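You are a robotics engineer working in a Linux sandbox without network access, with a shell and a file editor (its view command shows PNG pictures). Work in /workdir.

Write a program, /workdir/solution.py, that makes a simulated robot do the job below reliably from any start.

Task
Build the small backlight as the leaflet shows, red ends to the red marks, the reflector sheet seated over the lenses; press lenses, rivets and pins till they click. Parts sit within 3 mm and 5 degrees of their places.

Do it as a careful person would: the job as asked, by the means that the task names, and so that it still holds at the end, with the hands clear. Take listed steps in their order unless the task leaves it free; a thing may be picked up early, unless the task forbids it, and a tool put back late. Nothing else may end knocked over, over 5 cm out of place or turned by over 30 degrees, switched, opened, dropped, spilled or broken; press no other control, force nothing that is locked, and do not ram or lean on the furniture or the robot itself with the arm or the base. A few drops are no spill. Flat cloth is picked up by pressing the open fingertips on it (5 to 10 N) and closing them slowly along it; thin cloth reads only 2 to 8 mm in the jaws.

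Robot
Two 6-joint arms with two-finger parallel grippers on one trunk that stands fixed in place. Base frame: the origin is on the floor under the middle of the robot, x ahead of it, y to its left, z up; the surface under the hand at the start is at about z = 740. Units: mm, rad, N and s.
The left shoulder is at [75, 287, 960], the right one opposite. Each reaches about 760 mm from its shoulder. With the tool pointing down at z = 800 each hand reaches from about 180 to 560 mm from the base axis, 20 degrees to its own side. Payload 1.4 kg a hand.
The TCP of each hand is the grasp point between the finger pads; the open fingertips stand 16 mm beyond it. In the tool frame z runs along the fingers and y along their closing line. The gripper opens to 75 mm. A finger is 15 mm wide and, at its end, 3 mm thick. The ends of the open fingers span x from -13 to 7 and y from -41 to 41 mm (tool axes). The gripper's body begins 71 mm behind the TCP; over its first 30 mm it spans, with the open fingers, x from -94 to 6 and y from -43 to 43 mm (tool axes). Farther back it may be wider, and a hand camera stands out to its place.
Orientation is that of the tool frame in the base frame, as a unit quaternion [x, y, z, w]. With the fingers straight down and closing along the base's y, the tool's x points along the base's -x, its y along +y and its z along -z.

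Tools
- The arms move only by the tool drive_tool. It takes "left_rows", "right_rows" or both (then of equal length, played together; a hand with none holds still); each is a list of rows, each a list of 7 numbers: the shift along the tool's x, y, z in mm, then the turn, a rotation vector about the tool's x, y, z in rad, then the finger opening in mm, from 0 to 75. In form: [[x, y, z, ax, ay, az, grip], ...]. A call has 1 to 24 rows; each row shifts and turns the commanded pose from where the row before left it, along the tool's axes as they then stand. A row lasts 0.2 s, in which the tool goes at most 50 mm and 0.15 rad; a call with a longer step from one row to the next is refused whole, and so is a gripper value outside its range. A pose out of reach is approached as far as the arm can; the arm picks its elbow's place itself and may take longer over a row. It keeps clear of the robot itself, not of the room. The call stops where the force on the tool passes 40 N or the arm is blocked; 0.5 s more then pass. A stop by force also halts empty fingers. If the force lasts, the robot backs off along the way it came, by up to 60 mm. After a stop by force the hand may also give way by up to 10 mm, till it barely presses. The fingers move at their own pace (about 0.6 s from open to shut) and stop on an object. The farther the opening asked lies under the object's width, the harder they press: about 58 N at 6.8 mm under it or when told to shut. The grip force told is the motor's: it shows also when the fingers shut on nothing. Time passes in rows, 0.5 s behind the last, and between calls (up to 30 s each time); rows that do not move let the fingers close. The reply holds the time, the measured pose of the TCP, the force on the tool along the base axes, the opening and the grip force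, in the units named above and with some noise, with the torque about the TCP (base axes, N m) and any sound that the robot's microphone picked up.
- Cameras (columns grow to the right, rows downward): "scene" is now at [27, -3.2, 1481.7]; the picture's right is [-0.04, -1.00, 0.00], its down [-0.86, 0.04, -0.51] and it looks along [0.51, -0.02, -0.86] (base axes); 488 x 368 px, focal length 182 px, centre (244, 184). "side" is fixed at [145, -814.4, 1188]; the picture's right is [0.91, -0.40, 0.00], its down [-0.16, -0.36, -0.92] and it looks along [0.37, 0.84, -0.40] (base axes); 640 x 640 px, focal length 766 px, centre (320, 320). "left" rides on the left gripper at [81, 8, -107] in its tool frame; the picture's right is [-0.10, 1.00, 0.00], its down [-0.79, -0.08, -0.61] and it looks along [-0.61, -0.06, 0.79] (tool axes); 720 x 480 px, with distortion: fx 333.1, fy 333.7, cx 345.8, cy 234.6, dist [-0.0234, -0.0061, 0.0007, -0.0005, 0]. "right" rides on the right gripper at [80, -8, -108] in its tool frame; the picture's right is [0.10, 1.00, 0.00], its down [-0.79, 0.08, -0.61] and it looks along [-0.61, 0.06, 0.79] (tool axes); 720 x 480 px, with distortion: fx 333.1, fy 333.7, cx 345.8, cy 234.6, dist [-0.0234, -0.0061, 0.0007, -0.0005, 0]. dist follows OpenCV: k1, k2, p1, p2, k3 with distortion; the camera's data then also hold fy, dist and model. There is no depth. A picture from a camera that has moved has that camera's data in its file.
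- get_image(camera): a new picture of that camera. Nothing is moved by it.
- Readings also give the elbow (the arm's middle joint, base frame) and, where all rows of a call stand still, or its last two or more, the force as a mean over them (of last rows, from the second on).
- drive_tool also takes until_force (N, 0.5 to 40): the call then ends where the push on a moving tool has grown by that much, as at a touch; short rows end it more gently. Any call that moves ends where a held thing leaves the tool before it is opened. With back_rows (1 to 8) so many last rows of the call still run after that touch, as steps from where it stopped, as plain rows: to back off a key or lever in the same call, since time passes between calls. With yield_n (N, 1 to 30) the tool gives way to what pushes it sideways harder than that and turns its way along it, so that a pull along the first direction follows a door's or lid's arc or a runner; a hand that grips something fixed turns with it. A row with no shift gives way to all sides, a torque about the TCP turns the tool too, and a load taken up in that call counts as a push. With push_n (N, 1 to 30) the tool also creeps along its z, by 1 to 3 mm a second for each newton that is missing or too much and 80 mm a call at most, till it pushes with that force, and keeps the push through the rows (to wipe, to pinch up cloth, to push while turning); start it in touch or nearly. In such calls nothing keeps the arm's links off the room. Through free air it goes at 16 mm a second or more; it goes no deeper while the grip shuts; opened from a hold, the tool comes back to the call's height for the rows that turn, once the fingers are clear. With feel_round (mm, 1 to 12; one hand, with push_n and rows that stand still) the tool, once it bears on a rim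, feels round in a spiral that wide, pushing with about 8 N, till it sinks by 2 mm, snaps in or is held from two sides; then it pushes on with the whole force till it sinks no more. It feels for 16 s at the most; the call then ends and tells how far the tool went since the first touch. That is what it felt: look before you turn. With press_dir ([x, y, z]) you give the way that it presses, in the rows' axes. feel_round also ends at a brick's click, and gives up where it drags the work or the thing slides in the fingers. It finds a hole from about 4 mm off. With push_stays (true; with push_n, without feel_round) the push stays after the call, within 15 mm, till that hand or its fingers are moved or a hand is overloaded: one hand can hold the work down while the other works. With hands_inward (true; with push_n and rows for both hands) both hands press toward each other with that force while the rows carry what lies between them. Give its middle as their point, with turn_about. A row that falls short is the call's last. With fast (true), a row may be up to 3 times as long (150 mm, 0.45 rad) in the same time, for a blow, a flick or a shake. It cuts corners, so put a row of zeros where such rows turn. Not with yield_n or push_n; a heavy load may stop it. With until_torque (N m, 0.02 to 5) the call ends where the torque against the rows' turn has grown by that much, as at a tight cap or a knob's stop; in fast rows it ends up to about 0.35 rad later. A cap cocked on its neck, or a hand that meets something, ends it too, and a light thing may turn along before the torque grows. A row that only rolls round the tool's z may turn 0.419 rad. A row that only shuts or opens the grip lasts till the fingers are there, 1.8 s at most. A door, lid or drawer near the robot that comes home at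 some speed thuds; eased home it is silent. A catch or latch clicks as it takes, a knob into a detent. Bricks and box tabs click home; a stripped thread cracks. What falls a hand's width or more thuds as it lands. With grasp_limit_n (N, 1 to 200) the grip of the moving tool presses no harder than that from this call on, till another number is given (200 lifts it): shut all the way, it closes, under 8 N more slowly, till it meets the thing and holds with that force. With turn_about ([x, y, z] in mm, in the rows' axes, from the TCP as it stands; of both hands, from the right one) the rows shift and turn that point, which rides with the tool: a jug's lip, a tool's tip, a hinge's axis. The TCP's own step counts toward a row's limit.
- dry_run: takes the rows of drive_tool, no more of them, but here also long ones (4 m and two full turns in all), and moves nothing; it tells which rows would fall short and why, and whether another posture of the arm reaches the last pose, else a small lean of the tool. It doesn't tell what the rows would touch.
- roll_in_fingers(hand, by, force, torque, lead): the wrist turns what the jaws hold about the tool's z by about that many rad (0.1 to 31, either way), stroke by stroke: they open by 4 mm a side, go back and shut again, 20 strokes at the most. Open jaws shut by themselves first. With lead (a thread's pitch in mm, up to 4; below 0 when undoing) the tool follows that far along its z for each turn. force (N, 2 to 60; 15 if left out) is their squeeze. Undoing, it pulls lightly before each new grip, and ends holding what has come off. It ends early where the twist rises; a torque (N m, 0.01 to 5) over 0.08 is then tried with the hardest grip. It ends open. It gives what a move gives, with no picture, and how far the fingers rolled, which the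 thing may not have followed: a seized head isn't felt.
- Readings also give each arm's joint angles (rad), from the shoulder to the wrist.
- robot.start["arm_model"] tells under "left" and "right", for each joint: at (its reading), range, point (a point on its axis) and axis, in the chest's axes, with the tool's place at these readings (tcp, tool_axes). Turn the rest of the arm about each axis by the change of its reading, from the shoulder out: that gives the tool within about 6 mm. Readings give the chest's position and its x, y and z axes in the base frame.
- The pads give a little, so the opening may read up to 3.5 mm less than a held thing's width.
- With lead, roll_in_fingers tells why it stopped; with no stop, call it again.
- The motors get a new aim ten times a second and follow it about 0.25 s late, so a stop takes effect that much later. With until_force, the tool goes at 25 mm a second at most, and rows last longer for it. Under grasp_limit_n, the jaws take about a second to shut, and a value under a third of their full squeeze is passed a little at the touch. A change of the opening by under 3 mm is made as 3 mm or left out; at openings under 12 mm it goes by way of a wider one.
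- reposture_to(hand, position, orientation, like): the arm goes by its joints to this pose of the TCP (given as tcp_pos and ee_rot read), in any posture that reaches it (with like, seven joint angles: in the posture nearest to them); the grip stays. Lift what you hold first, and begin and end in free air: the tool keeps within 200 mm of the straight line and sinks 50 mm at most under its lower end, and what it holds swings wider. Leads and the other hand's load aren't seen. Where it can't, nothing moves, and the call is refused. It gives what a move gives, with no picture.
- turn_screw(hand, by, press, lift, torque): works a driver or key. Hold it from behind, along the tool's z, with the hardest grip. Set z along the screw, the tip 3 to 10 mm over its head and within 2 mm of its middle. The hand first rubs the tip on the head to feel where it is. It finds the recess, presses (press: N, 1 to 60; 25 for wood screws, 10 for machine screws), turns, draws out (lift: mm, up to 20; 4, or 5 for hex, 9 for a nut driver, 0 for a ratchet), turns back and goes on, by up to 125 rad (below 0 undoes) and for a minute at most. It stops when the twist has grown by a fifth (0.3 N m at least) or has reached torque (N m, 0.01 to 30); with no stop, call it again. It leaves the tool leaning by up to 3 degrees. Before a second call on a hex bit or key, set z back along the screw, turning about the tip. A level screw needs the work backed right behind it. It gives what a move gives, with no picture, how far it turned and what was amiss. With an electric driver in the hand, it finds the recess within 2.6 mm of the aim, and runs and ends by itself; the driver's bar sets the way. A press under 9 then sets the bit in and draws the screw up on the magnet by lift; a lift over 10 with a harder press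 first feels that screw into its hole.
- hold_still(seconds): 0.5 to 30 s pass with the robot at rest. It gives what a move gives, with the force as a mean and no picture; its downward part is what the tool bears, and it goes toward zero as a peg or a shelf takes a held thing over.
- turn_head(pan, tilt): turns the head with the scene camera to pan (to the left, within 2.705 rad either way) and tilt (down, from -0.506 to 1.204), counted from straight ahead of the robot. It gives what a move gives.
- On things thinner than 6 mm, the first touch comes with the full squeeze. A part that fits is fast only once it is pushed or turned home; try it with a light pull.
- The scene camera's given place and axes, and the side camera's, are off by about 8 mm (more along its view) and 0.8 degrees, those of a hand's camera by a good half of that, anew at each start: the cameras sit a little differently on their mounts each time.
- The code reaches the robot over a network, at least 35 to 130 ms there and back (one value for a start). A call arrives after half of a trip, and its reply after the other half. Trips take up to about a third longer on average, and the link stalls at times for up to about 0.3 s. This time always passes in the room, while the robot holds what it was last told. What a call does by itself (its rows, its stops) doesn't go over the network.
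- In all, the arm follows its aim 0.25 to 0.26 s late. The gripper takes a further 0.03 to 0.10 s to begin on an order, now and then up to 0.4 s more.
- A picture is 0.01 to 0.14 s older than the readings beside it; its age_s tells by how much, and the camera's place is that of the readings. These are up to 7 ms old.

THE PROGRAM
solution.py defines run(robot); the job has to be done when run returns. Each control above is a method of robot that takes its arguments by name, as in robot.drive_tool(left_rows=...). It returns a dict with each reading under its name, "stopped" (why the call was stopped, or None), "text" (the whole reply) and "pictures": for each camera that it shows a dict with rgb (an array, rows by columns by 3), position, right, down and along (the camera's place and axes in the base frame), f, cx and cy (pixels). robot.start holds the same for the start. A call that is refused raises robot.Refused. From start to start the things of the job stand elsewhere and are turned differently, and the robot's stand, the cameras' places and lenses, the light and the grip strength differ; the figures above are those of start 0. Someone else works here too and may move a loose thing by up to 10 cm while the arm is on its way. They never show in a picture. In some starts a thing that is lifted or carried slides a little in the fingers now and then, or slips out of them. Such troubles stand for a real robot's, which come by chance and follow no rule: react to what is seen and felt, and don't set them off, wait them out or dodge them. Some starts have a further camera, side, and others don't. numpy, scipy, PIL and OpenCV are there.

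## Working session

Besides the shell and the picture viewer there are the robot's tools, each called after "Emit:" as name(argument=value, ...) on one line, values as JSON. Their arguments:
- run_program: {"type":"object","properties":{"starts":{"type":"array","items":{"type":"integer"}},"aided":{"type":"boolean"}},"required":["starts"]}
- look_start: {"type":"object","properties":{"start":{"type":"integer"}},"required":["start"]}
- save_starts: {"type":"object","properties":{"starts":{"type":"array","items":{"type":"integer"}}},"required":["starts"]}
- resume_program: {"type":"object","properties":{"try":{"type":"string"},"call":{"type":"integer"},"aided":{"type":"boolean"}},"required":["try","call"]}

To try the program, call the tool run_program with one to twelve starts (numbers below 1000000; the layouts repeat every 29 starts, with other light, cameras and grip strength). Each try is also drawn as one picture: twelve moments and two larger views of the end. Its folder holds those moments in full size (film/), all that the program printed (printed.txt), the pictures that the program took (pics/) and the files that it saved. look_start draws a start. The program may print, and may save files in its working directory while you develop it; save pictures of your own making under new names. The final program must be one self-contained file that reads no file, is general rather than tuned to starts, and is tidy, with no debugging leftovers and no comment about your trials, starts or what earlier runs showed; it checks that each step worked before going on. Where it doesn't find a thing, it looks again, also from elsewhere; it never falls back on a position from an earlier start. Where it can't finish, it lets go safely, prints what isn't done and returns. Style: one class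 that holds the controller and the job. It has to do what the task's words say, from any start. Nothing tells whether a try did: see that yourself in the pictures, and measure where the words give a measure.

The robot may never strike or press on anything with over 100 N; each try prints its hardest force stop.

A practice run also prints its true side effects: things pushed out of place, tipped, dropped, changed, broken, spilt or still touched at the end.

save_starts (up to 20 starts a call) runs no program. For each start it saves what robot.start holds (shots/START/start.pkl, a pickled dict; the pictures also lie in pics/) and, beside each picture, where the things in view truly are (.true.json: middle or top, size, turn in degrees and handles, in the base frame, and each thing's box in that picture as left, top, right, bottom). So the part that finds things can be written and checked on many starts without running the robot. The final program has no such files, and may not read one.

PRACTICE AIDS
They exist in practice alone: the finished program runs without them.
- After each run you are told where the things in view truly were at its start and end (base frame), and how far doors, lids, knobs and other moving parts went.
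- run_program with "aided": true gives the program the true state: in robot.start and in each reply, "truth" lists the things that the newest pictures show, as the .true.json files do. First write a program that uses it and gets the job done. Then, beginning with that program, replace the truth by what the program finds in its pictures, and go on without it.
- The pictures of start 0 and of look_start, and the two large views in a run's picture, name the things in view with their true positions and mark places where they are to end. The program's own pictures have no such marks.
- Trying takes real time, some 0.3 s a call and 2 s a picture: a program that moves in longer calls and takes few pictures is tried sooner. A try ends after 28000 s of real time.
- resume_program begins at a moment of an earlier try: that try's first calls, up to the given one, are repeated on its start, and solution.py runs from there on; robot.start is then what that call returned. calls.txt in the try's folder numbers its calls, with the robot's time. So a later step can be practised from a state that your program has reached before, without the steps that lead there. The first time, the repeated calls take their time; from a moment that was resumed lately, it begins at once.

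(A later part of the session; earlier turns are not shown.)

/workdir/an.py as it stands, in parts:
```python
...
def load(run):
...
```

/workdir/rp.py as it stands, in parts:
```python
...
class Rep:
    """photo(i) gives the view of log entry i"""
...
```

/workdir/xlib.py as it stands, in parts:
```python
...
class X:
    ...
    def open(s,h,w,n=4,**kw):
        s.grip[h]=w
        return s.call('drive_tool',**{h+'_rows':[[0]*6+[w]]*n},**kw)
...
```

```bash
cd /workdir && cat > tmp/a2.py <<'E'
from rp import *
R=Rep('020_start98'); b=R.b
S=set()
for i,e in enumerate(R.L):
    for t in e[2].get('truth') or []:
        if 'rivet' in t['name']:
            k=(tuple(t['centre']),t['tilt'],tuple(t['foot_top_z']))
            if k not in S: S.add(k); print(i,k)
E
PYTHONPATH=$PYTHONPATH:. python3 tmp/a2.py | head -20; grep -n "rivet#2[45]" runs/020_start98/dev.txt | head -20 | cut -c1-260; cat src/35_parts.py src/55_look.py
```

```text
0 ((610.0, -257.0, 749.0), 180, (740.0, 757.0))
0 ((751.0, -142.0, 749.0), 0, (740.0, 758.0))
0 ((405.0, -247.0, 749.0), 0, (740.0, 758.0))
0 ((666.0, -53.0, 749.0), 180, (740.0, 757.0))
422 ((405.0, -248.0, 749.0), 0, (740.0, 758.0))
423 ((405.0, -248.0, 785.0), 0, (776.0, 794.0))
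424 ((538.0, 181.0, 827.0), 0, (818.0, 836.0))
426 ((541.0, 180.0, 768.0), 0, (759.0, 777.0))
428 ((540.0, 180.0, 765.0), 1, (756.0, 774.0))
429 ((540.0, 180.0, 761.0), 1, (753.0, 770.0))
430 ((540.0, 180.0, 757.0), 1, (748.0, 766.0))
431 ((540.0, 180.0, 754.0), 1, (745.0, 763.0))
432 ((540.0, 180.0, 753.0), 1, (745.0, 762.0))
433 ((540.0, 180.0, 753.0), 1, (744.0, 761.0))
435 ((540.0, 180.0, 753.0), 0, (744.0, 761.0))
445 ((751.0, -143.0, 749.0), 1, (740.0, 758.0))
446 ((751.0, -143.0, 784.0), 1, (775.0, 792.0))
448 ((422.0, 58.0, 828.0), 0, (819.0, 836.0))
450 ((419.0, 55.0, 756.0), 2, (747.0, 765.0))
451 ((419.0, 56.0, 750.0), 2, (741.0, 759.0))
45:[37 83s]    + rivet#24[ 610.1 -257.   758. ]y180t180
47:[39 89s]    look right  pin#23:71/0.25/d0.5 pin#23:93/0.22/d0.5 rivet#24:70/0.16/d0.9 rivet#24:70/0.14/d0.1 rivet#22:64/0.35/d0.7
49:[41 92s]    + rivet#25[666.7 -52.5 758. ]y180t180
51:[43 97s]    look right  rivet#25:75/0.25/d0.6 rivet#25:73/0.17/d1.8 board#11:7/0.09/d1.0 strip#13:5/0.15/d0.2 lens#18:73/0.17/d0.1 lens#19:67/0.27/d0.1 lens#20:64/0.25/d0.1 lens#21:64/0.16/d0.0 rivet#25:59/0.24/d0.2
52:[45 101s]    look right  strip#13:3/0.04/d1.0 lens#14:59/0.30/d0.3 lens#15:63/0.21/d0.2 lens#16:60/0.14/d0.1 lens#17:57/0.17/d0.1 lens#18:57/0.20/d0.1 lens#19:53/0.17/d0.0 pin#23:68/0.22/d1.0 rivet#24:60/0.13/d0.7
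57:[50 115s]    look left  pan#9:3/0.02/d0.8 rivet#22:69/0.38/d1.4 rivet#25:74/0.17/d0.7
61:[54 124s]    look left  pan#9:6/0.19/d1.3 board#11:4/0.12/d0.1 strip#12:4/0.29/d0.2 strip#13:4/0.26/d0.1 rivet#25:57/0.24/d0.1 pin#28:56/0.26/d0.3
65:[56 127s]   look left ('strip', True) pin#29:70/0.21/d0.6 pin#29:68/0.25/d1.9 board#11:7/0.13/d0.9 strip#13:5/0.20/d0.2 lens#18:87/0.28/d0.2 lens#20:65/0.26/d0.1 lens#21:66/0.34/d0.1 pin#23:65/0.31/d0.1 rivet#24:56/0.28/d0.2 pin#29:64/0.23/d0.7 strip#12:5/0
67:[58 130s]   look left ('strip', True) board#11:5/0.06/d0.6 strip#13:3/0.20/d0.1 lens#20:79/0.31/d0.1 pin#23:73/0.30/d0.1 rivet#24:63/0.27/d0.0 pin#29:82/0.32/d0.3 strip#12:5/0.33/d0.1
73:[64 139s]   look left ('pan', True) rivet#22:51/0.26/d1.5 rivet#25:58/0.31/d0.0 pin#28:68/0.34/d0.2 pin#29:64/0.26/d0.6 pan#9:7/0.16/d0.4
76:[66 141s]   look left  pan#9:7/0.29/d0.5 rivet#22:54/0.34/d0.1 rivet#25:60/0.36/d0.1 pin#28:69/0.37/d0.1 pin#29:74/0.34/d0.1
93:[78 156s]   look left ('strip', True) board#11:6/0.05/d0.7 lens#18:69/0.28/d0.1 lens#19:87/0.20/d0.1 lens#20:67/0.18/d0.0 lens#21:65/0.15/d0.0 pin#23:70/0.35/d0.1 rivet#24:54/0.34/d0.0 pin#28:70/0.30/d0.1 pin#29:68/0.28/d0.1 strip#13:4/0.17/d0.1
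95:[80 159s]   look left ('strip', True) board#11:4/0.07/d0.9 lens#18:78/0.20/d0.0 lens#20:78/0.25/d0.1 lens#21:74/0.15/d0.1 pin#23:66/0.33/d0.1 rivet#24:58/0.17/d0.0 pin#28:68/0.30/d0.2 pin#29:74/0.27/d0.1 strip#13:4/0.41/d0.1
102:[87 170s]   look left ('pan', True) strip#12:4/0.05/d0.5 rivet#22:48/0.32/d1.5 rivet#25:60/0.21/d0.2 pin#28:63/0.17/d0.1 pin#29:55/0.45/d0.0 pan#9:7/0.25/d0.2
105:[89 172s]   look left  pan#9:5/0.24/d1.0 strip#12:3/0.21/d0.1 rivet#22:48/0.31/d0.1 rivet#25:51/0.45/d0.1 pin#28:46/0.26/d0.0
125:[104 192s]   look left ('lens', True) lens#18:69/0.16/d0.7 lens#20:68/0.19/d0.1 pin#23:67/0.31/d0.0 rivet#24:48/0.40/d0.0 lens#14:63/0.40/d0.1
130:[109 200s]   look left ('pan', True) rivet#22:56/0.36/d2.0 rivet#25:72/0.21/d0.1 pin#28:70/0.46/d0.2 pan#9:7/0.24/d0.5
139:[116 208s]   look left ('lens', True) pan#9:7/0.16/d0.4 rivet#22:54/0.31/d0.1 rivet#25:72/0.29/d0.1 pin#28:70/0.41/d0.0 lens#14:66/0.13/d1.0
148:[125 219s]   look left ('pan', True) rivet#25:63/0.30/d1.5 pin#28:68/0.42/d0.2 pin#29:66/0.16/d0.2 pan#9:5/0.11/d0.2
151:[127 221s]   look left  pan#9:4/0.17/d0.4 rivet#22:51/0.35/d0.1 rivet#25:69/0.36/d0.1 pin#28:68/0.48/d0.0
    # ------------------------------------------------- seeing the round parts

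    def outline(self, view, kind, pose):
        """Points along a round part's outline in this view (in its axes), and its outward normals there."""
        angles = np.arange(28) * 2 * np.pi / 28
        rings = np.array([np.c_[r * np.cos(angles), r * np.sin(angles), z + 0 * angles] for r, z in PROFILES[kind]])
        pixels = self.project(view, apply(pose, rings))
        pieces = []
        for k in range(len(rings) - 1):
            solid, flat = np.vstack(rings[k:k + 2]), np.vstack(pixels[k:k + 2])
            hull = cv2.convexHull(flat.astype(np.float32), returnPoints=False)[:, 0]
            hull = np.r_[hull, hull[0]]
            sides = np.diff(flat[hull], axis=0)
            normals = sides[:, ::-1] * [1, -1] / np.maximum(length(sides), 1e-6)[:, None]
            way = np.r_[0, np.cumsum(length(sides))]
            stops = np.arange(0.5, way[-1], max(1.0, np.ptp(pixels, axis=(0, 1)).sum() / 45))
            pieces.append(Record(points=np.array([np.interp(stops, way, c) for c in solid[hull].T]).T,
                                 normals=normals[np.searchsorted(way, stops) - 1],
                                 walls=normals, limits=(normals * flat[hull[:-1]]).sum(1)))
        points = np.vstack([piece.points for piece in pieces])
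        flat = self.project(view, apply(pose, points))
        shown = np.all([(flat @ piece.walls.T - piece.limits).max(1) > -0.15 for piece in pieces], 0)
        shown &= ~np.any(np.tril((length(flat[:, None] - flat) < 0.7) & shown, -1), 1)
        return points[shown], np.vstack([piece.normals for piece in pieces])[shown]

    @staticmethod
    def edge_tensor(view):
        """For each pixel, how clear an edge it lies on, as a vector at twice the edge's angle."""
        if view.edges is None:
            shade = cv2.GaussianBlur(np.log(view.rgb + 25), (0, 0), 0.9)
            shade = np.dstack([shade, 3 * (shade[..., 1] - shade[..., 0])])
            across, down = (cv2.Sobel(shade, -1, *order, scale=1 / 8) for order in ((1, 0), (0, 1)))
            tensor = np.dstack([(across * across - down * down).sum(2), 2 * (across * down).sum(2)])
            size = length(tensor) + 1e-9
            view.edges = tensor * (view.free * np.tanh(np.sqrt(size) / 0.12) / size)[..., None]
        return view.edges

    def search_outline(self, view, kind, pose, reach):
        """The shift in the picture (up to `reach` pixels) at which the outline fits best, and how well (0 to 1)."""
        points, normals = self.outline(view, kind, pose)
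        pixels = self.project(view, apply(pose, points))
        span = np.arange(-int(reach), int(reach) + 1)
        shifts = np.stack(np.meshgrid(span, span), -1).reshape(-1, 2)
        doubled = np.c_[normals[:, 0] ** 2 - normals[:, 1] ** 2, 2 * normals.prod(1)]
        moved = shifts[:, None] + pixels
        shown = np.maximum(self.sample(view.free, moved).sum(1), 0.7 * len(points))
        merit = (self.sample(self.edge_tensor(view), moved) * doubled).sum((1, 2)) / shown
        return shifts[merit.argmax()], merit.max()

    def fit_outline(self, view, kind, pose, reach):
        """The points of an outline that lie on edges near its expected place, and their share of it."""
        points, normals = self.outline(view, kind, pose)
        pixels = self.project(view, apply(pose, points)) + self.search_outline(view, kind, pose, reach)[0]
        shade = np.sqrt(view.rgb + 4)
        for tolerance in (1.0, 0.5):
            offsets, steps = self.steps_across(shade, pixels, normals, 2)
            gaps, strength = self.nearest_peaks(offsets, length(steps))
            found = pixels + gaps[:, None] * normals
            shown = np.minimum(self.sample(view.free, pixels + normals), self.sample(view.free, pixels - normals)) > 0.9
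            weights = shown * np.minimum(strength / 0.5, 1) ** 2 / (1 + (gaps / tolerance) ** 2)
            swirl = (pixels - pixels.mean(0))[:, ::-1] * [0.04, -0.04]
            rows = np.c_[normals, (normals * swirl).sum(1), np.ones(len(normals))]
            step = np.linalg.solve(rows.T * weights @ rows + np.diag([0.1, 0.1, 0.3, 2]), rows.T * weights @ gaps)
            pixels = pixels + step[:2] + step[2] * swirl
        fitting = shown & (strength > 0.15) & (np.abs(gaps - rows @ step) < 0.8)
        return Record(points=points[fitting], pixels=found[fitting], normals=normals[fitting],
                      share=fitting.sum() / max(shown.sum(), 0.4 * len(shown)))

    def slants(self, view, thing):
        """The poses of a round part as it may be turned about the line of sight."""
        pose, index = self.pose_of(thing), thing.index[3:]
        sight = (self.local_pose(thing) @ inverse(pose))[:3, :3] @ (pose - view.camera)[:3, 3]
        sight /= length(sight)
        way = self.covariance[np.ix_(index, index)] @ sight
        count = int(60 * np.sqrt(abs(way @ sight))) if thing.hand or not self.is_upright(thing) else 0
        for angle in np.arange(-count, count + 1) * 0.045:
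            state = self.state.copy()
            state[index] += angle * way / (way @ sight + 1e-12)
            yield self.pose_of(thing, state)

    def track_outline(self, view, thing):
        """Looks for a round part where it is expected and learns from it; tells whether it is there."""
        reach = np.clip(4 * np.sqrt(np.diag(self.forecast(view, thing, [MIDDLE[thing.kind] * UP])[1]).max()), 5, 30)
        pose = max(self.slants(view, thing), key=lambda pose: self.search_outline(view, thing.kind, pose, reach)[1])
        fit = self.fit_outline(view, thing.kind, pose, reach)
        if fit.share > 0.6:
            self.absorb(view, thing, fit.points, fit.pixels, 0.2 * np.sqrt(len(fit.points)), fit.normals)
        return fit.share > 0.6

    # --------------------------------------------------------------- looking

    def track(self, view, thing, least=3):
        return self.track_outline(view, thing) if thing.kind in PROFILES else self.track_marks(view, thing, least)

    def is_landmark(self, view, thing):
        if thing.hand or (thing.seat and thing.kind in PROFILES) or not thing.examined:
            return False
        if thing.kind in MARKS:
            return True
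        pixels = self.project(view, apply(self.pose_of(thing), self.body(thing.kind)))
        return self.sample(view.free, pixels).min() > 0.9 and np.ptp(pixels[:, 0]) > 15

    def look(self, hand, wanted=None, least=3):
        """Takes a picture and learns from the known things in it; notes on each whether it was seen."""
        view = self.photo(hand)
        for thing in self.things:
            thing.seen = thing is not wanted and self.is_landmark(view, thing) and self.track(view, thing)
        if wanted:
            wanted.seen = self.track(view, wanted, least)
            wanted.seen |= any(sheet.seen and sheet.parent is wanted for sheet in self.all_of("sheet"))
        if wanted and not wanted.seen:
            covariance = self.covariance.copy()
            self.loosen(wanted, 3 * ON_THE_LEVEL)
            wanted.seen = self.track(view, wanted, max(least, 4))
            self.covariance = self.covariance if wanted.seen else covariance
        return view

    def calibrate_camera(self, hand):
        view = optics_of(self.robot.start["pictures"][hand])
        view.hand, view.opening = hand, self.arms[hand].width
        for outward in (-30, 0, -15, None):
            if self.calibrate_mount([view]):
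                return
            if outward is None:
                raise Setback(f"the {hand} camera does not see its fingers")
            self.make_room_for(hand)
            self.take_posture(hand, outward, 330, 900, -10)
            view = self.photo(hand)

    def inspect(self, thing, hands=HANDS):
        """Makes sure of a thing by a look from above; tells whether that worked."""
        least = 4 if thing.seat else {"pan": 6, "board": 7, "sheet": 12}.get(thing.kind, 5)
        middle = MARKS[thing.kind][:, :3].mean(0) if thing.kind in MARKS else MIDDLE[thing.kind] * UP
        for distance, twist, lean in VIEWPOINTS:
            hand = self.aim_at(apply(self.pose_of(thing), middle), distance, hands, twist, lean)
            self.look(hand, thing, least - (thing.examined or twist < 0))
            if thing.seen:
                break
        thing.examined = thing.seen
        return thing.seen

    def find_large(self, thing, view):
        """Finds a large thing anew, beginning with this overview."""
        for pan in (0.5, -0.2, None):
            others = [self.pose_of(other) for other in self.all_of(thing.kind) if other is not thing]
            covered = thing is self.pan and any(sheet.seat for sheet in self.all_of("sheet"))
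            for pose in self.locate(view, "sheet" if covered else thing.kind):
                if all(length((pose - other)[:2, 3]) > 20 for other in others):
                    self.lay_down(thing, pose)
                    if self.inspect(thing):
                        return pose
            if pan is None:
                raise Setback(f"the {thing.kind} is not to be found")
            self.read(self.robot.turn_head(pan=pan, tilt=1.0))
            view = self.overview()

    def lay_down(self, thing, pose):
        """Notes that a large thing lies about there, on whatever is under it."""
        above = [other for other in self.things if other.kind in PROFILES or any(k is thing for k in self.chain(other))]
        points = apply(pose, self.body(thing.kind) * [0.8, 0.6, 1])
        ground = self.on_map(self.height_map(without=above) - self.fixtures, points) + TABLE - points[:, 2]
        height = max(ground.max(), 0) * (thing.kind in HANDLING)
        self.put(thing, shift(z=0.7 * height) @ pose, np.array([20, 20, 0, 0, 0, 7]) + 0.6 * height * ANY_WAY)
        thing.examined, thing.seat = False, None

    def learn_arm(self, hand):
        """Looks at the nearest large things in several postures, which shows the filter the arm's errors."""
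        things = sorted(self.all_of("pan", "board", "sheet"),
                        key=lambda thing: length(self.pose_of(thing)[:3, 3] - SHOULDER[hand]))
        for k, distance, twist, lean in ((0, 200, 50, 0), (0, 220, -50, 0), (0, 180, 0, 35), (1, 220, 0, 25)):
            self.aim_at(self.pose_of(things[k])[:3, 3], distance, [hand], twist, lean)
            self.look(hand)

    def lacking(self):
        return [kind for kind in PROFILES if len(self.all_of(kind)) < len(SEATS[kind])]

    def is_vacant(self, point, but=None):
        return all(length((apply(self.pose_of(part), MIDDLE[part.kind] * UP) - point)[:2]) > 12
                   for part in self.all_of(*PROFILES) if part is not but)

    def sightings(self, views, around, within):
        """What looks like round parts that aren't known yet, in the first of these views and near a point."""
        view, ground = views[0], self.ground_map()
        plain = tuple(MARKS) if self.setbacks else ("board",)
        allowed = 1 - self.cover(view, [thing for thing in self.things if thing.kind not in plain], 1)
        for pixel, black in self.blobs(view, allowed):
            foot = self.foot_under(view, pixel, ground)
            sight = view.camera[:3, 3] - foot
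            kinds = [kind for kind in self.lacking() if (kind == "rivet") == black]
            if kinds and length((foot - around)[:2]) < within and sight[2] > 0.25 * length(sight):
                found = self.best_posture(views, kinds, pixel, ground)
                if found.merit > 0.5 and self.is_vacant(found.middle):
                    yield found

    def examine(self, point):
        """Looks at a spot from two sides and takes note of the round parts there."""
        hand = self.aim_at(point, 210, twist=-35)
        views = [self.look(hand), self.look(self.aim_at(point, 210, [hand], twist=35))]
        offers = [*self.sightings(views, point, 80), *self.sightings(views[::-1], point, 80)]
        for found in sorted(offers, key=lambda found: -found.merit):
            if found.merit < 0.58 or found.kind not in self.lacking() or not self.is_vacant(found.middle):
                continue
            part = self.add_thing(found.kind, found.pose, 3 * ON_THE_LEVEL)
            for view in views:
                self.turn_to(view)
                part.examined |= self.track_outline(view, part)
            if not part.examined:
                self.forget(part)

    def follow_hints(self, points, kinds, examined):
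        """Examines those points that are new, as long as parts of these kinds are lacking."""
        for point in points:
            known = [self.pose_of(part)[:3, 3] for part in self.all_of(*PROFILES)]
            if set(kinds) & set(self.lacking()) and all(length((point - spot)[:2]) > 18 for spot in examined + known):
                self.examine(point)
                examined.append(point)

    def search(self, kinds):
        """Looks over the table till all parts of these kinds are known: from the head, then from ever closer."""
        self.follow_hints(self.specks(self.overview()), kinds, [])
        trays = self.all_of("pan", "sheet")
        inside = np.any([self.footprint(tray, 12) for tray in trays], 0)
        wanted = ndimage.minimum_filter(self.table & (self.fixtures == TABLE), 25) & (MAP_REACH < 740)
        for distance, twist in ((380, 0), (280, 30 * (-1) ** self.failures)):
            unseen, examined = wanted & ~(inside & (not self.setbacks)), []
            while unseen.any() and set(kinds) & set(self.lacking()):
                gain = ndimage.uniform_filter(unseen * 1.0, 120) * unseen / (100 + length(MAP_CELLS - self.last_loss))
                point = np.r_[MAP_CELLS.reshape(-1, 2)[gain.argmax()], TABLE]
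                view = self.look(self.aim_at(point, distance, twist=twist, lean=10))
                free, covered = (self.top_view(view, image, TABLE + 8) > 0.5 for image in (view.free, self.cover(view, trays, 1)))
                shown = ndimage.minimum_filter(free, 15) & (inside | ~covered)
                away = length(MAP_CELLS - point[:2])
                unseen = ndimage.binary_opening(unseen & ~(shown & (away < 0.7 * distance)) & (away > 60), iterations=3)
                hints = sorted(self.sightings([view], point, 350), key=lambda hint: -hint.merit)
                self.follow_hints([hint.middle for hint in hints], kinds, examined)

    def survey(self):
        """Finds all things of the job."""
        for hand in HANDS:
            self.calibrate_camera(hand)
            self.arms[hand].grip = 20.0
        view = self.overview()
        for kind in ("pan", "sheet", "board"):
            self.add_thing(kind, (self.locate(view, kind) + [np.eye(4)])[0], ANY_WAY)
        self.pan, sheet, board = self.things
        self.map_fixtures(view)
        rough = self.find_large(self.pan, view)
        self.head_error = shift(*(self.pose_of(self.pan) - rough)[:2, 3])
        view.camera = self.head_error @ view.camera
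        self.find_large(sheet, view)
        self.learn_arm("left")
        self.find_large(board, view)
        self.map_fixtures(view)
        for kind, places in (("strip", STRIP_RESTS), ("lens", LENS_POSTS)):
            for place in places:
                self.add_thing(kind, shift(*place), 0.3 * ON_THE_LEVEL, board).examined = True
        self.learn_arm("right")
        self.search(list(PROFILES))
```

```bash
cd /workdir && cat > tmp/a3.py <<'E'
import json,glob,numpy as np
for s in list(range(32))+[58]:
    S={}
    for f in glob.glob(f'shots/{s}/pics/*.true.json'):
        d=json.load(open(f)); d=d if isinstance(d,list) else d.get('things',d.get('truth'))
        for t in d:
            if 'rivet' in t['name'] or ' pin' in t['name']:
                S[tuple(t['centre'])]=(t['name'].split()[-1],t['tilt'])
    print(s,len(S),[(k,v,int(min(np.hypot(k[0]-60,k[1]-300),np.hypot(k[0]-60,k[1]+300)))) for k,v in S.items() if v[1]>5])
E
python3 tmp/a3.py; cat tmp/pl2.py
```

```text
0 4 []
1 4 []
2 4 [((625.0, -414.0, 747.0), ('rivet', 90), 576)]
3 4 []
4 4 []
5 4 []
6 4 []
7 4 []
8 4 []
9 4 [((419.0, -301.0, 749.0), ('rivet', 180), 359)]
10 4 []
11 4 [((610.0, -257.0, 749.0), ('rivet', 180), 551), ((666.0, -53.0, 749.0), ('rivet', 180), 654)]
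12 4 []
13 4 []
14 4 []
15 4 []
16 4 []
17 4 []
18 4 []
19 4 []
20 4 []
21 4 []
22 4 [((715.0, -166.0, 747.0), ('rivet', 90), 668)]
23 4 []
24 4 [((570.0, -253.0, 749.0), ('rivet', 180), 512)]
25 4 []
26 4 []
27 4 []
28 4 [((564.0, -249.0, 747.0), ('rivet', 90), 506)]
29 4 []
30 4 []
31 4 [((625.0, -414.0, 747.0), ('rivet', 90), 576)]
58 4 []
import sys; sys.path.insert(0,'/workdir'); sys.path.insert(0,'/workdir/tmp')
from pl import *
def desc(b,c):
    T=b.pose_of(c.part)@c.grasp
    return f'{c.hand[0]}{c.cost:.0f}/L{np.degrees(np.arccos(-T[2,2])):.0f}/r{np.degrees(np.arcsin(T[2,1])):.0f}/p{np.degrees(np.arccos(-c.grasp[2,2])):.0f}'+('' if c.stop.seat else f'>{c.end[:2,3].round()}t{np.degrees(np.arccos(np.clip(c.end[2,2],-1,1))):.0f} ')
def chain(b,part,seat):
    s=''
    for _ in range(5):
        for slack in (0,.5,1):
            c=b.plan(part,seat,slack=slack)
            if np.isfinite(c.cost): break
        else: return s+'NONE'
        s+=f'[{slack}]'*(slack>0)+desc(b,c); b.put(part,c.end,ANY_WAY,c.stop.parent)
        if c.stop.seat: break
    return s
if __name__=='__main__':
    b=layout(7); part=max(b.all_of('rivet'),key=lambda t:t.rest[0,3])
    for r in (710,725):
        b.put(part,shift(60+r*.967,-300+r*.255,TABLE),ANY_WAY); print(r,chain(b,part,SEATS['rivet'][0]),flush=True)
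    for r in (670,690,705):
      for h in range(0,181,20):
        b.put(part,shift(60+r*.967,-300+r*.255,TABLE)@b.lying('rivet',h+15,90),ANY_WAY); print(r,h,chain(b,part,SEATS['rivet'][0]),flush=True)
```

```bash
cd /workdir && cat ed.py; cat src/50_find.py; cat tmp/t_res.py tmp/t_far.py; cat devlib.py | head -120
```

```text
def sub(p,a,b,n=1):
    p=__import__('glob').glob('/workdir/src/'+p+'*')[0]; s=open(p).read(); assert a in s,(p,a); open(p,'w').write(s.replace(a,b) if n==0 else s.replace(a,b,n))
def cut(p,a,b,new):
    p=__import__('glob').glob('/workdir/src/'+p+'*')[0]; s=open(p).read(); i=s.index(a); j=s.index(b,i) if b else len(s); open(p,'w').write(s[:i]+new+s[j:])
    # ----------------------------------------------- finding the large things

    def top_view(self, view, image, height):
        """An image of a view drawn on the map, as if all in it lay at this height."""
        return self.sample(image, self.project(view, np.dstack([MAP_CELLS, np.full(MAP_SHAPE, height)])))

    @staticmethod
    def materials(view):
        """For each material, an image that is 1 where the picture has its colour."""
        red, green, blue = np.moveaxis(np.log(cv2.GaussianBlur(view.rgb, (0, 0), 0.7) + 10), -1, 0)
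        table = (green - red > 0.1) & (green - blue > 0.08)
        light = green - (np.median(green[table]) if table.mean() > 0.01 else 4.8)
        plain = (np.abs(red - blue - 0.06) < 0.25) & ~table
        found = {"table": table, "white": plain & (light > 0.45), "grey": plain & (light <= 0.45),
                 "black": plain & (light < -0.25), "pale": plain & (light > 0.1),
                 "wood": (red - green > 0.05) & (green - blue > 0.22),
                 "red": np.clip(5 * (red - green - np.abs(green - blue) - 0.12), 0, 1)}
        return {name: mask.astype(np.float32) for name, mask in found.items()}

    def cover(self, view, things, margin):
        """1 where the picture shows one of these things or is within `margin` pixels of one."""
        covered = np.zeros(view.rgb.shape[:2], np.float32)
        for thing in things:
            points = apply(self.pose_of(thing), self.body(thing.kind))
            points = points[apply(inverse(view.camera), points)[:, 2] > 20]
            if len(points):
                cv2.fillConvexPoly(covered, cv2.convexHull(self.project(view, points).round().astype(np.int32)), 1)
        return ndimage.maximum_filter(covered, 2 * margin + 1)

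    def overview(self):
        """The head's picture of the table, with both arms out of the way."""
        self.make_room_for(None)
        view = optics_of(self.robot.get_image(camera="scene")["pictures"]["scene"])
        view.camera, view.free = self.head_error @ view.camera, np.ones(view.rgb.shape[:2], np.float32)
        green = ndimage.binary_opening(self.top_view(view, self.materials(view)["table"], TABLE) > 0.5, iterations=8)
        if not green.any():
            raise Setback("the table is not in sight")
        hull = cv2.convexHull(np.argwhere(green)[:, ::-1].astype(np.int32))
        self.table = cv2.fillConvexPoly(np.zeros(MAP_SHAPE, np.uint8), hull, 1) > 0
        return view

    def map_fixtures(self, view):
        """Whatever else hides the table, as the leaflet does, is taken to stand tall; the next tables hold low things."""
        explained = self.materials(view)["table"] + self.cover(view, self.things, 4)
        hidden = ndimage.binary_opening(self.table & (self.top_view(view, explained, TABLE) < 0.5), np.ones((25, 25)))
        rise = ndimage.maximum_filter1d(np.minimum(4 * MAP_CELL * np.cumsum(hidden, 0), 500), 21, 1)
        neighbours = ~ndimage.maximum_filter(self.table, 41) & self.table.any(1, keepdims=True)
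        self.fixtures = np.maximum(TABLE_AND_STAND, TABLE + np.maximum(rise, 80 * neighbours)).astype(np.float32)

    def locate(self, view, kind):
        """Rough poses that a large thing may have in the overview, the likeliest first; its red end is at -x."""
        material, height, gaps = LOOKS[kind]
        materials = self.materials(view)
        fill, red = (self.top_view(view, materials[name], TABLE + height) for name in (material, "red"))
        fill = ndimage.uniform_filter(ndimage.grey_closing(np.maximum(fill, red), gaps), 3)[::2, ::2]
        offsets = np.moveaxis(np.mgrid[-58:59, -58:59], 0, -1) * 2 * MAP_CELL
        headings, merits = np.arange(0, 180, 2) * DEG, []
        for heading in headings:
            outside = (np.abs(offsets @ turn(z=heading)[:2, :2]) - HALF_SIZE[kind]).max(-1)
            inner, ring = outside < 0, (outside >= 0) & (outside < 16)
            merits.append(cv2.filter2D(fill, -1, inner / inner.sum() - ring / ring.sum()) * self.table[::2, ::2])
        merits, poses = np.array(merits), []
        while merits.max() > 0.35 and len(poses) < 3:
            k, row, column = np.unravel_index(merits.argmax(), merits.shape)
            pose = shift(*MAP_CELLS[2 * row, 2 * column], TABLE) @ turn(z=headings[k])
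            local = (MAP_CELLS - pose[:2, 3]) @ pose[:2, :2]
            near = np.all(np.abs(local) < np.add(HALF_SIZE[kind], 8), -1)
            poses.append(pose @ turn(z=np.pi * (np.sum(red * near * local[..., 0]) > 0)))
            merits[:, near[::2, ::2]] = 0
        return poses

    # ------------------------------------------------ finding the round parts

    @staticmethod
    def lying(kind, heading, tilt):
        """The pose of a round part that is tilted on level ground, with its middle over the origin."""
        pose = turn(y=tilt * DEG) @ shift(z=-MIDDLE[kind])
        section = np.insert(PROFILES[kind], 1, 0, axis=1)
        return turn(z=heading * DEG) @ shift(z=-apply(pose, section)[:, 2].min()) @ pose

    def postures(self, kind):
        """The ways in which a round part can rest, the upright one first."""
        return [self.lying(kind, heading, tilt) for tilt in TILTS[kind] for heading in range(0, 360, 15 if tilt % 180 else 360)]

    def blobs(self, view, allowed, any_colour=False):
        """The small spots that stand out from their ground: pixel, and whether it is black."""
        materials = self.materials(view)
        layers = np.dstack([view.free * allowed, materials["black"], materials["pale"]])
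        allowed, black, pale = np.moveaxis(cv2.blur(self.top_view(view, layers, TABLE + 12), (4, 4)), -1, 0)
        colour = self.top_view(view, view.rgb, TABLE + 12).astype(np.uint8)
        contrast = np.log(colour + np.float32(10)) - np.log(cv2.medianBlur(colour, 23) + np.float32(10))
        contrast = cv2.GaussianBlur(contrast[..., 1:].mean(2), (0, 0), 2)
        down, mixed, across = (ndimage.gaussian_filter(contrast, 1.5, order=(2 - k, k)) for k in range(3))
        round_one = down * across - mixed ** 2 > 0.12 * (down + across) ** 2
        coloured = any_colour | (np.maximum(black * (contrast < 0), pale) > 0.5)
        merit = np.abs(contrast) * round_one * coloured * (allowed > 0.9) * self.table * (self.fixtures == TABLE)
        cells = np.argwhere((merit > 0.13) & (merit == ndimage.maximum_filter(merit, 9)))
        return [(self.project(view, np.r_[MAP_CELLS[row, column], TABLE + 12]), black[row, column] > 0.5)
                for row, column in cells]

    def specks(self, view):
        """The points at which the overview shows a small spot on the table, the most isolated first."""
        bare = ndimage.uniform_filter(self.top_view(view, self.materials(view)["table"], TABLE + 12), 25)
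        spots = self.blobs(view, 1 - self.cover(view, self.things, 1), any_colour=True)
        points = np.reshape([self.point_at(view, pixel, TABLE + 12) for pixel, _ in spots], (-1, 3))
        shares = self.on_map(bare, points)
        return points[np.argsort(-shares)][:np.sum(shares > 0.78)]

    def ground_map(self):
        """The heights of the level surfaces that a round part can rest on."""
        return np.minimum(self.height_map(without=self.all_of(*PROFILES)) - self.fixtures, BOARD_TOP) + TABLE

    def foot_under(self, view, pixel, ground):
        """The point of the ground on which a round part stands whose middle shows at this pixel."""
        levels = np.arange(TABLE + BOARD_TOP, TABLE - 0.5, -1)
        points = self.point_at(view, np.tile(pixel, (len(levels), 1)), levels + 11)
        first = np.argmax(self.on_map(ground, points) >= levels - 0.5)
        return np.r_[points[first, :2], levels[first]]

    def best_posture(self, views, kinds, pixel, ground):
        """Which part in which posture looks most like what shows at a pixel of the first view."""
        offers, foot = [], self.foot_under(views[0], pixel, ground)
        scale = views[0].focal[0] / length(foot - views[0].camera[:3, 3])
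        for kind in kinds:
            sunk = [shift(z=-9)] * int(kind != "lens" and foot[2] > TABLE)
            for number, posture in enumerate(self.postures(kind) + sunk):
                height = apply(posture, MIDDLE[kind] * UP)[2]
                pose = shift(*self.point_at(views[0], pixel, foot[2] + height)[0] - height * UP) @ posture
                aside, merit = self.search_outline(views[0], kind, pose, 8 * scale)
                pose = shift(*self.point_at(views[0], pixel + aside, foot[2] + height)[0] - height * UP) @ posture
                merits = [merit] + [self.search_outline(view, kind, pose, 3 * scale)[1] for view in views[1:]]
                offers.append(Record(kind=kind, pose=pose, middle=apply(pose, MIDDLE[kind] * UP),
                                     merit=np.mean(merits) + 0.06 * (number == 0)))
        return max(offers, key=lambda offer: offer.merit)


def run(robot):
    r=Spy(robot); trace(r,NAMES)
    try:
        b=restore(r,'017_start51',105)
        part=[t for t in b.all_of('rivet') if not b.is_upright(t)][0]; seat=b.free_seats('rivet')[0]
        for _ in range(4):
            if not part.hand: b.pick(b.next_carry(part,seat))
            b.deliver(b.next_carry(part,seat))
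            if part.seat: break
    except KeyboardInterrupt: print('dev stop')
    except Exception: r.say(traceback.format_exc()); print(traceback.format_exc())
    r.save()

def run(robot):
    r=Spy(robot); trace(r,NAMES)
    try:
        b=BacklightBuilder(r); b.survey()
        far=lambda t:min(length((b.pose_of(t)[:3,3]-SHOULDER[h])[:2]) for h in HANDS)+300*(not b.is_upright(t))
        for part in sorted(b.all_of('rivet','pin'),key=far)[::-1]:
          if far(part)<690: break
          seat=b.free_seats(part.kind)[0]
          try:
            for k in range(0):
                c=b.next_carry(part,seat); P=b.pose_of(part); b.pick(c)
                c.stop=b.stop_at(P); c.end=shift(-10)@P; b.deliver(c)
                b.inspect(b.all_of('board')[0],['right'])
            for _ in range(4):
                if not part.hand: b.pick(b.next_carry(part,seat))
                b.deliver(b.next_carry(part,seat))
                if part.seat: break
          except Setback as e: print(e); b.withdraw()
    except KeyboardInterrupt: print('dev stop')
    except Exception: r.say(traceback.format_exc()); print(traceback.format_exc())
    r.save()
import zlib, pickle, time, traceback, copy
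np.set_printoptions(precision=2,suppress=True,linewidth=200)
class Spy:
    limit=2700
    def __init__(s,robot):
        s.r=robot; s.start=robot.start; s.Refused=robot.Refused; s.log=[('start',None,robot.start,None)]; s.b=None; s.f=open('dev.txt','w'); s.t0=time.time(); s.t=0; s.depth=0; s.truth=robot.start.get('truth')
        s.stream=open('log.pkl','wb'); pickle.dump(s.log[0],s.stream)
    def say(s,*a): print(f'[{len(s.log)-1} {s.t:.0f}s]'+' '*s.depth,*a,file=s.f,flush=True)
    def __getattr__(s,name):
        def call(**k):
            if time.time()-s.t0>s.limit: raise KeyboardInterrupt
            o=getattr(s.r,name)(**k)
            st=None
            if name=='get_image' and s.b is not None: st=zlib.compress(pickle.dumps({a:v for a,v in s.b.__dict__.items() if a not in('robot','views','reading') and not callable(v)}),1)
            oo=dict(o); oo['pictures']={c:{**p,'rgb':cv2.imencode('.png',p['rgb'],[cv2.IMWRITE_PNG_COMPRESSION,1])[1]} for c,p in o.get('pictures',{}).items()}
            s.t=o.get('time_s',s.t)
            if name=='get_image': s.truth=o.get('truth')
            if o.get('heard'): s.say('HEARD',o['heard'])
            if o.get('stopped'): s.say('STOPPED',o['stopped'])
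            s.log.append(None); pickle.dump((name,k,oo,st),s.stream); s.stream.flush(); return o
        return call
    def save(s):
        s.say('real',round(time.time()-s.t0),'cpu',round(time.process_time()))
def load_log(run):
    f=open(f'/workdir/runs/{run}/log.pkl','rb'); L=[]
    try:
        while 1: L.append(pickle.load(f))
    except Exception: pass
    return L[0] if isinstance(L[0],list) else L
def restore(r,run,i):
    L=load_log(run)
    while L[i][3] is None: i-=1
    b=r.b=BacklightBuilder.__new__(BacklightBuilder); b.__dict__.update(pickle.loads(zlib.decompress(L[i][3]))); b.robot=r; b.read(r.hold_still(seconds=.5))
    for h in HANDS: b.arms[h].command=b.forward(h,b.arms[h].joints); b.arms[h].lag=np.eye(4)
    return b
def brief(b,a):
    if isinstance(a,Record):
        if hasattr(a,'rest'): P=b.pose_of(a); return f'{a.kind}#{a.index[0]//6}{P[:3,3].round(1)}y{np.degrees(np.arctan2(P[1,0],P[0,0])):.0f}t{np.degrees(np.arccos(min(1,P[2,2]))):.0f}'
        if hasattr(a,'grasp'): return f'{a.hand} {brief(b,a.part)} cost{a.cost:.1f} lean{np.degrees(np.arccos(-a.grasp[2,2])):.0f} -> {a.stop.seat or a.end[:3,3].round()}'
        return 'rec'
    if isinstance(a,np.ndarray): return str(a[:3,3].round(1) if a.shape==(4,4) else a.round(1))
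    return '' if callable(a) else str(a)
def trace(r,names):
    for n in names:
        def mk(n,f):
            def g(b,*a,**k):
                r.b=b; r.say(n,*[brief(b,x) for x in a]); r.depth+=1
                try: return f(b,*a,**k)
                except Exception as e:
                    if not hasattr(e,'told'): e.told=1; r.say('EXC',repr(e))
                    raise
                finally: r.depth-=1
            return g
        if hasattr(BacklightBuilder,n): setattr(BacklightBuilder,n,mk(n,getattr(BacklightBuilder,n)))
    B=BacklightBuilder
    def wrapm(n,after,before=lambda *a,**k:None):
        f=getattr(B,n)
        def g(b,*a,**k):
            c=before(b,*a,**k); o=f(b,*a,**k); after(b,o,c,*a,**k); return o
        setattr(B,n,g)
    wrapm('add_thing',lambda b,o,c,*a,**k:r.say('+',brief(b,o)))
    seen=[]
    wrapm('absorb',lambda b,o,c,v,t,p,*a,**k:seen.append(f'{t.kind}#{t.index[0]//6}:{len(p)}/{np.median(o):.2f}/d{length((inverse(b.tool_pose(v.hand))@b.pose_of(t)-c)[:3,3]):.1f}'),lambda b,v,t,*a,**k:inverse(b.tool_pose(v.hand))@b.pose_of(t))
    def looked(b,o,c,hand,wanted=None,*a,**k): r.say('look',hand,wanted and (wanted.kind,bool(wanted.seen)) or '',*seen); seen.clear()
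    wrapm('look',looked)
    def loaded(b,o,c,v): h=b.arms[v.hand]; r.say('load w',h.width,b.state[h.held.index]*[1,1,1,57,57,57],*seen); seen.clear()
    wrapm('check_load',loaded)
    def moved(b,o,c,hand,pose,*a,**k): r.say('  mv',apply(pose,FINGERTIPS).round(1),'miss',(apply(b.tool_pose(hand),FINGERTIPS)-apply(pose,FINGERTIPS)).round(1),'F',b.arms[hand].force,'w',b.arms[hand].width)
    wrapm('move',moved)
    wrapm('set_grip',lambda b,o,c,hand,*a,**k:r.say('  grip',a,b.arms[hand].width,apply(b.tool_pose(hand),FINGERTIPS).round(1)))
NAMES='survey calibrate_camera inspect find_large learn_arm search examine pick deliver press_home let_go check_seat withdraw take_stock fit_one forget give_up count_seated'.split()
```

```bash
cd /workdir && cat src/20_filter.py; cat tmp/pl.py
```

```text
    # ---------------------------------------------------------------- filter

    def add_states(self, spread):
        index = np.arange(len(spread)) + len(self.state)
        self.state = np.pad(self.state, (0, len(spread)))
        self.covariance = np.pad(self.covariance, (0, len(spread)))
        self.covariance[index, index] = np.square(spread)
        return index

    def anchor(self, hand):
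        """Starts an arm's errors off: they nearly cancel at the table in front of its shoulder."""
        index, place = self.arms[hand].index, SHOULDER[hand] + [240, 0, -180]
        joints = self.backward(hand, shift(*place) @ pointing_down(0))
        tcp, jacobian = slopes(lambda errors: self.tool_pose(hand, joints, errors)[:3, 3], ARM_USUAL)
        cross = ARM_SPREAD[:, None] ** 2 * jacobian.T
        gain = cross @ inverse(jacobian @ cross + 2.5 ** 2 * np.eye(3))
        self.state[index] = ARM_USUAL + gain @ (place - tcp)
        self.covariance[np.ix_(index, index)] -= gain @ cross.T

    def add_thing(self, kind, pose, spread, parent=None):
        thing = Record(kind=kind, index=self.add_states(ANY_WAY).tolist(), seat=None,
                       examined=False, badly_held=False, seen=False)
        self.put(thing, pose, spread, parent)
        self.things.append(thing)
        return thing

    def forget(self, thing):
        self.things = [other for other in self.things if other is not thing]

    def put(self, thing, pose, spread, parent=None, hand=None):
        """Notes that a thing has about this pose, in the axes of what it rests on or of the hand that holds it.

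        Its states are how far it is shifted and turned from there.
        """
        thing.parent, thing.hand, thing.rest = parent, hand, pose
        self.state[thing.index] = 0
        self.covariance[thing.index, :] = self.covariance[:, thing.index] = 0
        self.loosen(thing, spread)

    def loosen(self, thing, spread):
        """Makes a thing's pose less sure; turns count by how far they take its ends."""
        lever = 150 if thing.kind in MARKS else 20
        self.covariance[thing.index, thing.index] += np.r_[spread[:3], np.minimum(spread[3:] / lever, 0.25)] ** 2

    def local_pose(self, thing, state=None):
        offsets = (self.state if state is None else state)[thing.index]
        pivot = FINGERTIPS if thing.hand else thing.rest[:3, 3]
        return shift(*pivot + offsets[:3]) @ turn(*offsets[3:]) @ shift(*-pivot) @ thing.rest

    def pose_of(self, thing, state=None):
        if thing is None:
            return np.eye(4)
        under = self.tool_pose(thing.hand) if thing.hand else self.pose_of(thing.parent, state)
        return under @ self.local_pose(thing, state)

    def chain(self, thing):
        """A thing and all that it rests on."""
        return [] if thing is None else [thing, *self.chain(thing.parent)]

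    def all_of(self, *kinds):
        return [thing for thing in self.things if thing.kind in kinds]

    def turn_to(self, view):
        """Readies the filter for a picture: the joints come to rest elsewhere in their play after each move."""
        arm = self.arms[view.hand]
        moved = np.abs(view.joints - arm.seen_at).max()
        keep = 0.95 if moved < 4e-4 else 0.6 * np.exp(-moved / 0.1)
        index = arm.index[PLAY]
        self.state[index] *= keep
        self.covariance[index, :] *= keep
        self.covariance[:, index] *= keep
        self.covariance[index, index] += (1 - keep ** 2) * ARM_SPREAD[PLAY] ** 2
        self.covariance[arm.index, arm.index] += (0.004 * ARM_SPREAD) ** 2
        arm.seen_at = view.joints
        self.place_camera(view)

    def expectation(self, view, thing, points, at=None):
        """Pixels at which points of a thing should show, their Jacobian, and the states that it is over."""
        arm = self.arms[view.hand]
        index = np.concatenate([link.index for link in self.chain(thing) + [arm] * (not thing.hand)])
        state = (self.state if at is None else at).copy()

        def pixels(values):
            state[index] = values
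            if thing.hand:
                in_tool = self.local_pose(thing, state)
            else:
                in_tool = inverse(self.tool_pose(view.hand, view.joints, state[arm.index])) @ self.pose_of(thing, state)
            return self.project(view, apply(in_tool, points), arm.mount).ravel()

        return *slopes(pixels, state[index]), index

    def forecast(self, view, thing, points):
        """Pixels at which points of a thing should show, and their covariance."""
        expected, jacobian, index = self.expectation(view, thing, points)
        return expected, jacobian @ self.covariance[np.ix_(index, index)] @ jacobian.T

    def absorb(self, view, thing, points, pixels, noise, normals=None):
        """Iterated Kalman update with points of a thing that were seen at these pixels.

        Points of an outline count only along its normals.
        """
        axes = np.tile(np.eye(2), (len(points), 1, 1)) if normals is None else normals[:, None]
        shared = 0 if normals is None else 0.5 ** 2
        state, weights, measure = self.state, np.ones(len(points)), block_diag(*axes)
        for _ in range(3):
            expected, jacobian, index = self.expectation(view, thing, points, state)
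            jacobian = measure @ jacobian
            gap = measure @ (np.ravel(pixels) - expected) + jacobian @ (state - self.state)[index]
            cross = self.covariance[:, index] @ jacobian.T
            scatter = np.diag(np.repeat(noise ** 2 / weights, axes.shape[1])) + shared
            gain = cross @ inverse(jacobian @ cross[index] + scatter)
            state = self.state + gain @ gap
            left = length((gap - jacobian @ (state - self.state)[index]).reshape(len(points), -1))
            weights = 1 / (1 + (left / (2 * noise)) ** 2)
        self.state = state
        self.covariance = self.covariance - gain @ cross.T
        self.covariance = (self.covariance + self.covariance.T) / 2
        self.place_camera(view)
        return left

    def place_camera(self, view):
        view.camera = self.tool_pose(view.hand, view.joints) @ self.arms[view.hand].mount

    @staticmethod
    def associate(expected, covariance, candidates):
        """Picks for as many marks as possible a candidate pixel, so that all agree with each other."""
        best, best_score = {}, 0.0
        for first, options in enumerate(candidates):
            for pixel in options:
                mean, spread, chosen, score = expected.copy(), covariance.copy(), {}, 0.0
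                offers = [(first, pixel)]
                while offers:
                    costs = []
                    for mark, offer in offers:
                        rows = slice(2 * mark, 2 * mark + 2)
                        gap = offer - mean[rows]
                        costs.append(gap @ np.linalg.solve(spread[rows, rows], gap))
                    if min(costs) > 14:
                        break
                    mark, offer = offers[int(np.argmin(costs))]
                    rows = slice(2 * mark, 2 * mark + 2)
                    gain = spread[:, rows] @ np.linalg.inv(spread[rows, rows])
                    mean = mean + gain @ (offer - mean[rows])
                    spread = spread - gain @ spread[rows, :]
                    if not chosen:
                        offers = [(m, o) for m, some in enumerate(candidates) for o in some]
                        costs = [min(costs)] * len(offers)
                    chosen[mark] = offer
                    score += 1 - min(costs) / 20
                    offers = [o for o, cost in zip(offers, costs) if o[0] != mark and cost < 40]
                if score > best_score:
                    best, best_score = chosen, score
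            if len(best) >= max(4, 0.8 * sum(len(some) > 0 for some in candidates)) and first > 3:
                break
        return best

import sys,time,json,glob; sys.path.insert(0,'/workdir')
from rp import *
def layout(k):
    T={}
    for f in glob.glob(f'/workdir/shots/{k}/pics/*.true.json'):
        for t in json.load(open(f))['things']: T.setdefault(t['name'].split()[-1],set()).add((*t['centre'],t['yaw']))
    b=BacklightBuilder(Record(start=pickle.load(open(f'/workdir/shots/{k}/start.pkl','rb'))))
    (x,y,z,a),=T['pan']; b.pan=b.add_thing('pan',shift(x,y,TABLE)@turn(z=a*DEG),ANY_WAY)
    (x,y,z,a),=T['sheet']; b.add_thing('sheet',shift(x,y,TABLE)@turn(z=a*DEG),ANY_WAY)
    x,y,z,a=max(T['strip'],key=lambda t:t[1]); board=b.add_thing('board',shift(x,y,TABLE)@turn(z=a*DEG)@shift(y=-82),ANY_WAY)
    b.table=(MAP_CELLS[...,0]>x-205)&(MAP_CELLS[...,1]>y-335)&(MAP_CELLS[...,1]<y+830)
    for kind,P in (('strip',STRIP_RESTS),('lens',LENS_POSTS)):
        for p in P: b.add_thing(kind,shift(*p),ANY_WAY,board)
    for x,y,z,a in T['rivet']: b.add_thing('rivet',shift(x,y,max(z-9,TABLE)),ANY_WAY)
    return b
if __name__=='__main__':
  for k in map(int,sys.argv[1:]):
    b=layout(k); t0=time.time(); s=f'{k}:'
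    for kind in list(HANDLING)[:4]:
        s+=' |'
        while b.free_seats(kind):
            seat,part=b.next_pair(kind); s+=' '
            for _ in range(4):
                c=b.plan(part,seat); s+=f'{c.hand[0]}{c.cost:.0f}/{np.degrees(np.arccos(-c.grasp[2,2])):.0f}'+'>'*(not c.stop.seat)
                b.put(part,c.end,ANY_WAY,c.stop.parent); part.seat=c.stop.seat
                if part.seat: break
    print(s,round(time.time()-t0),flush=True)
```

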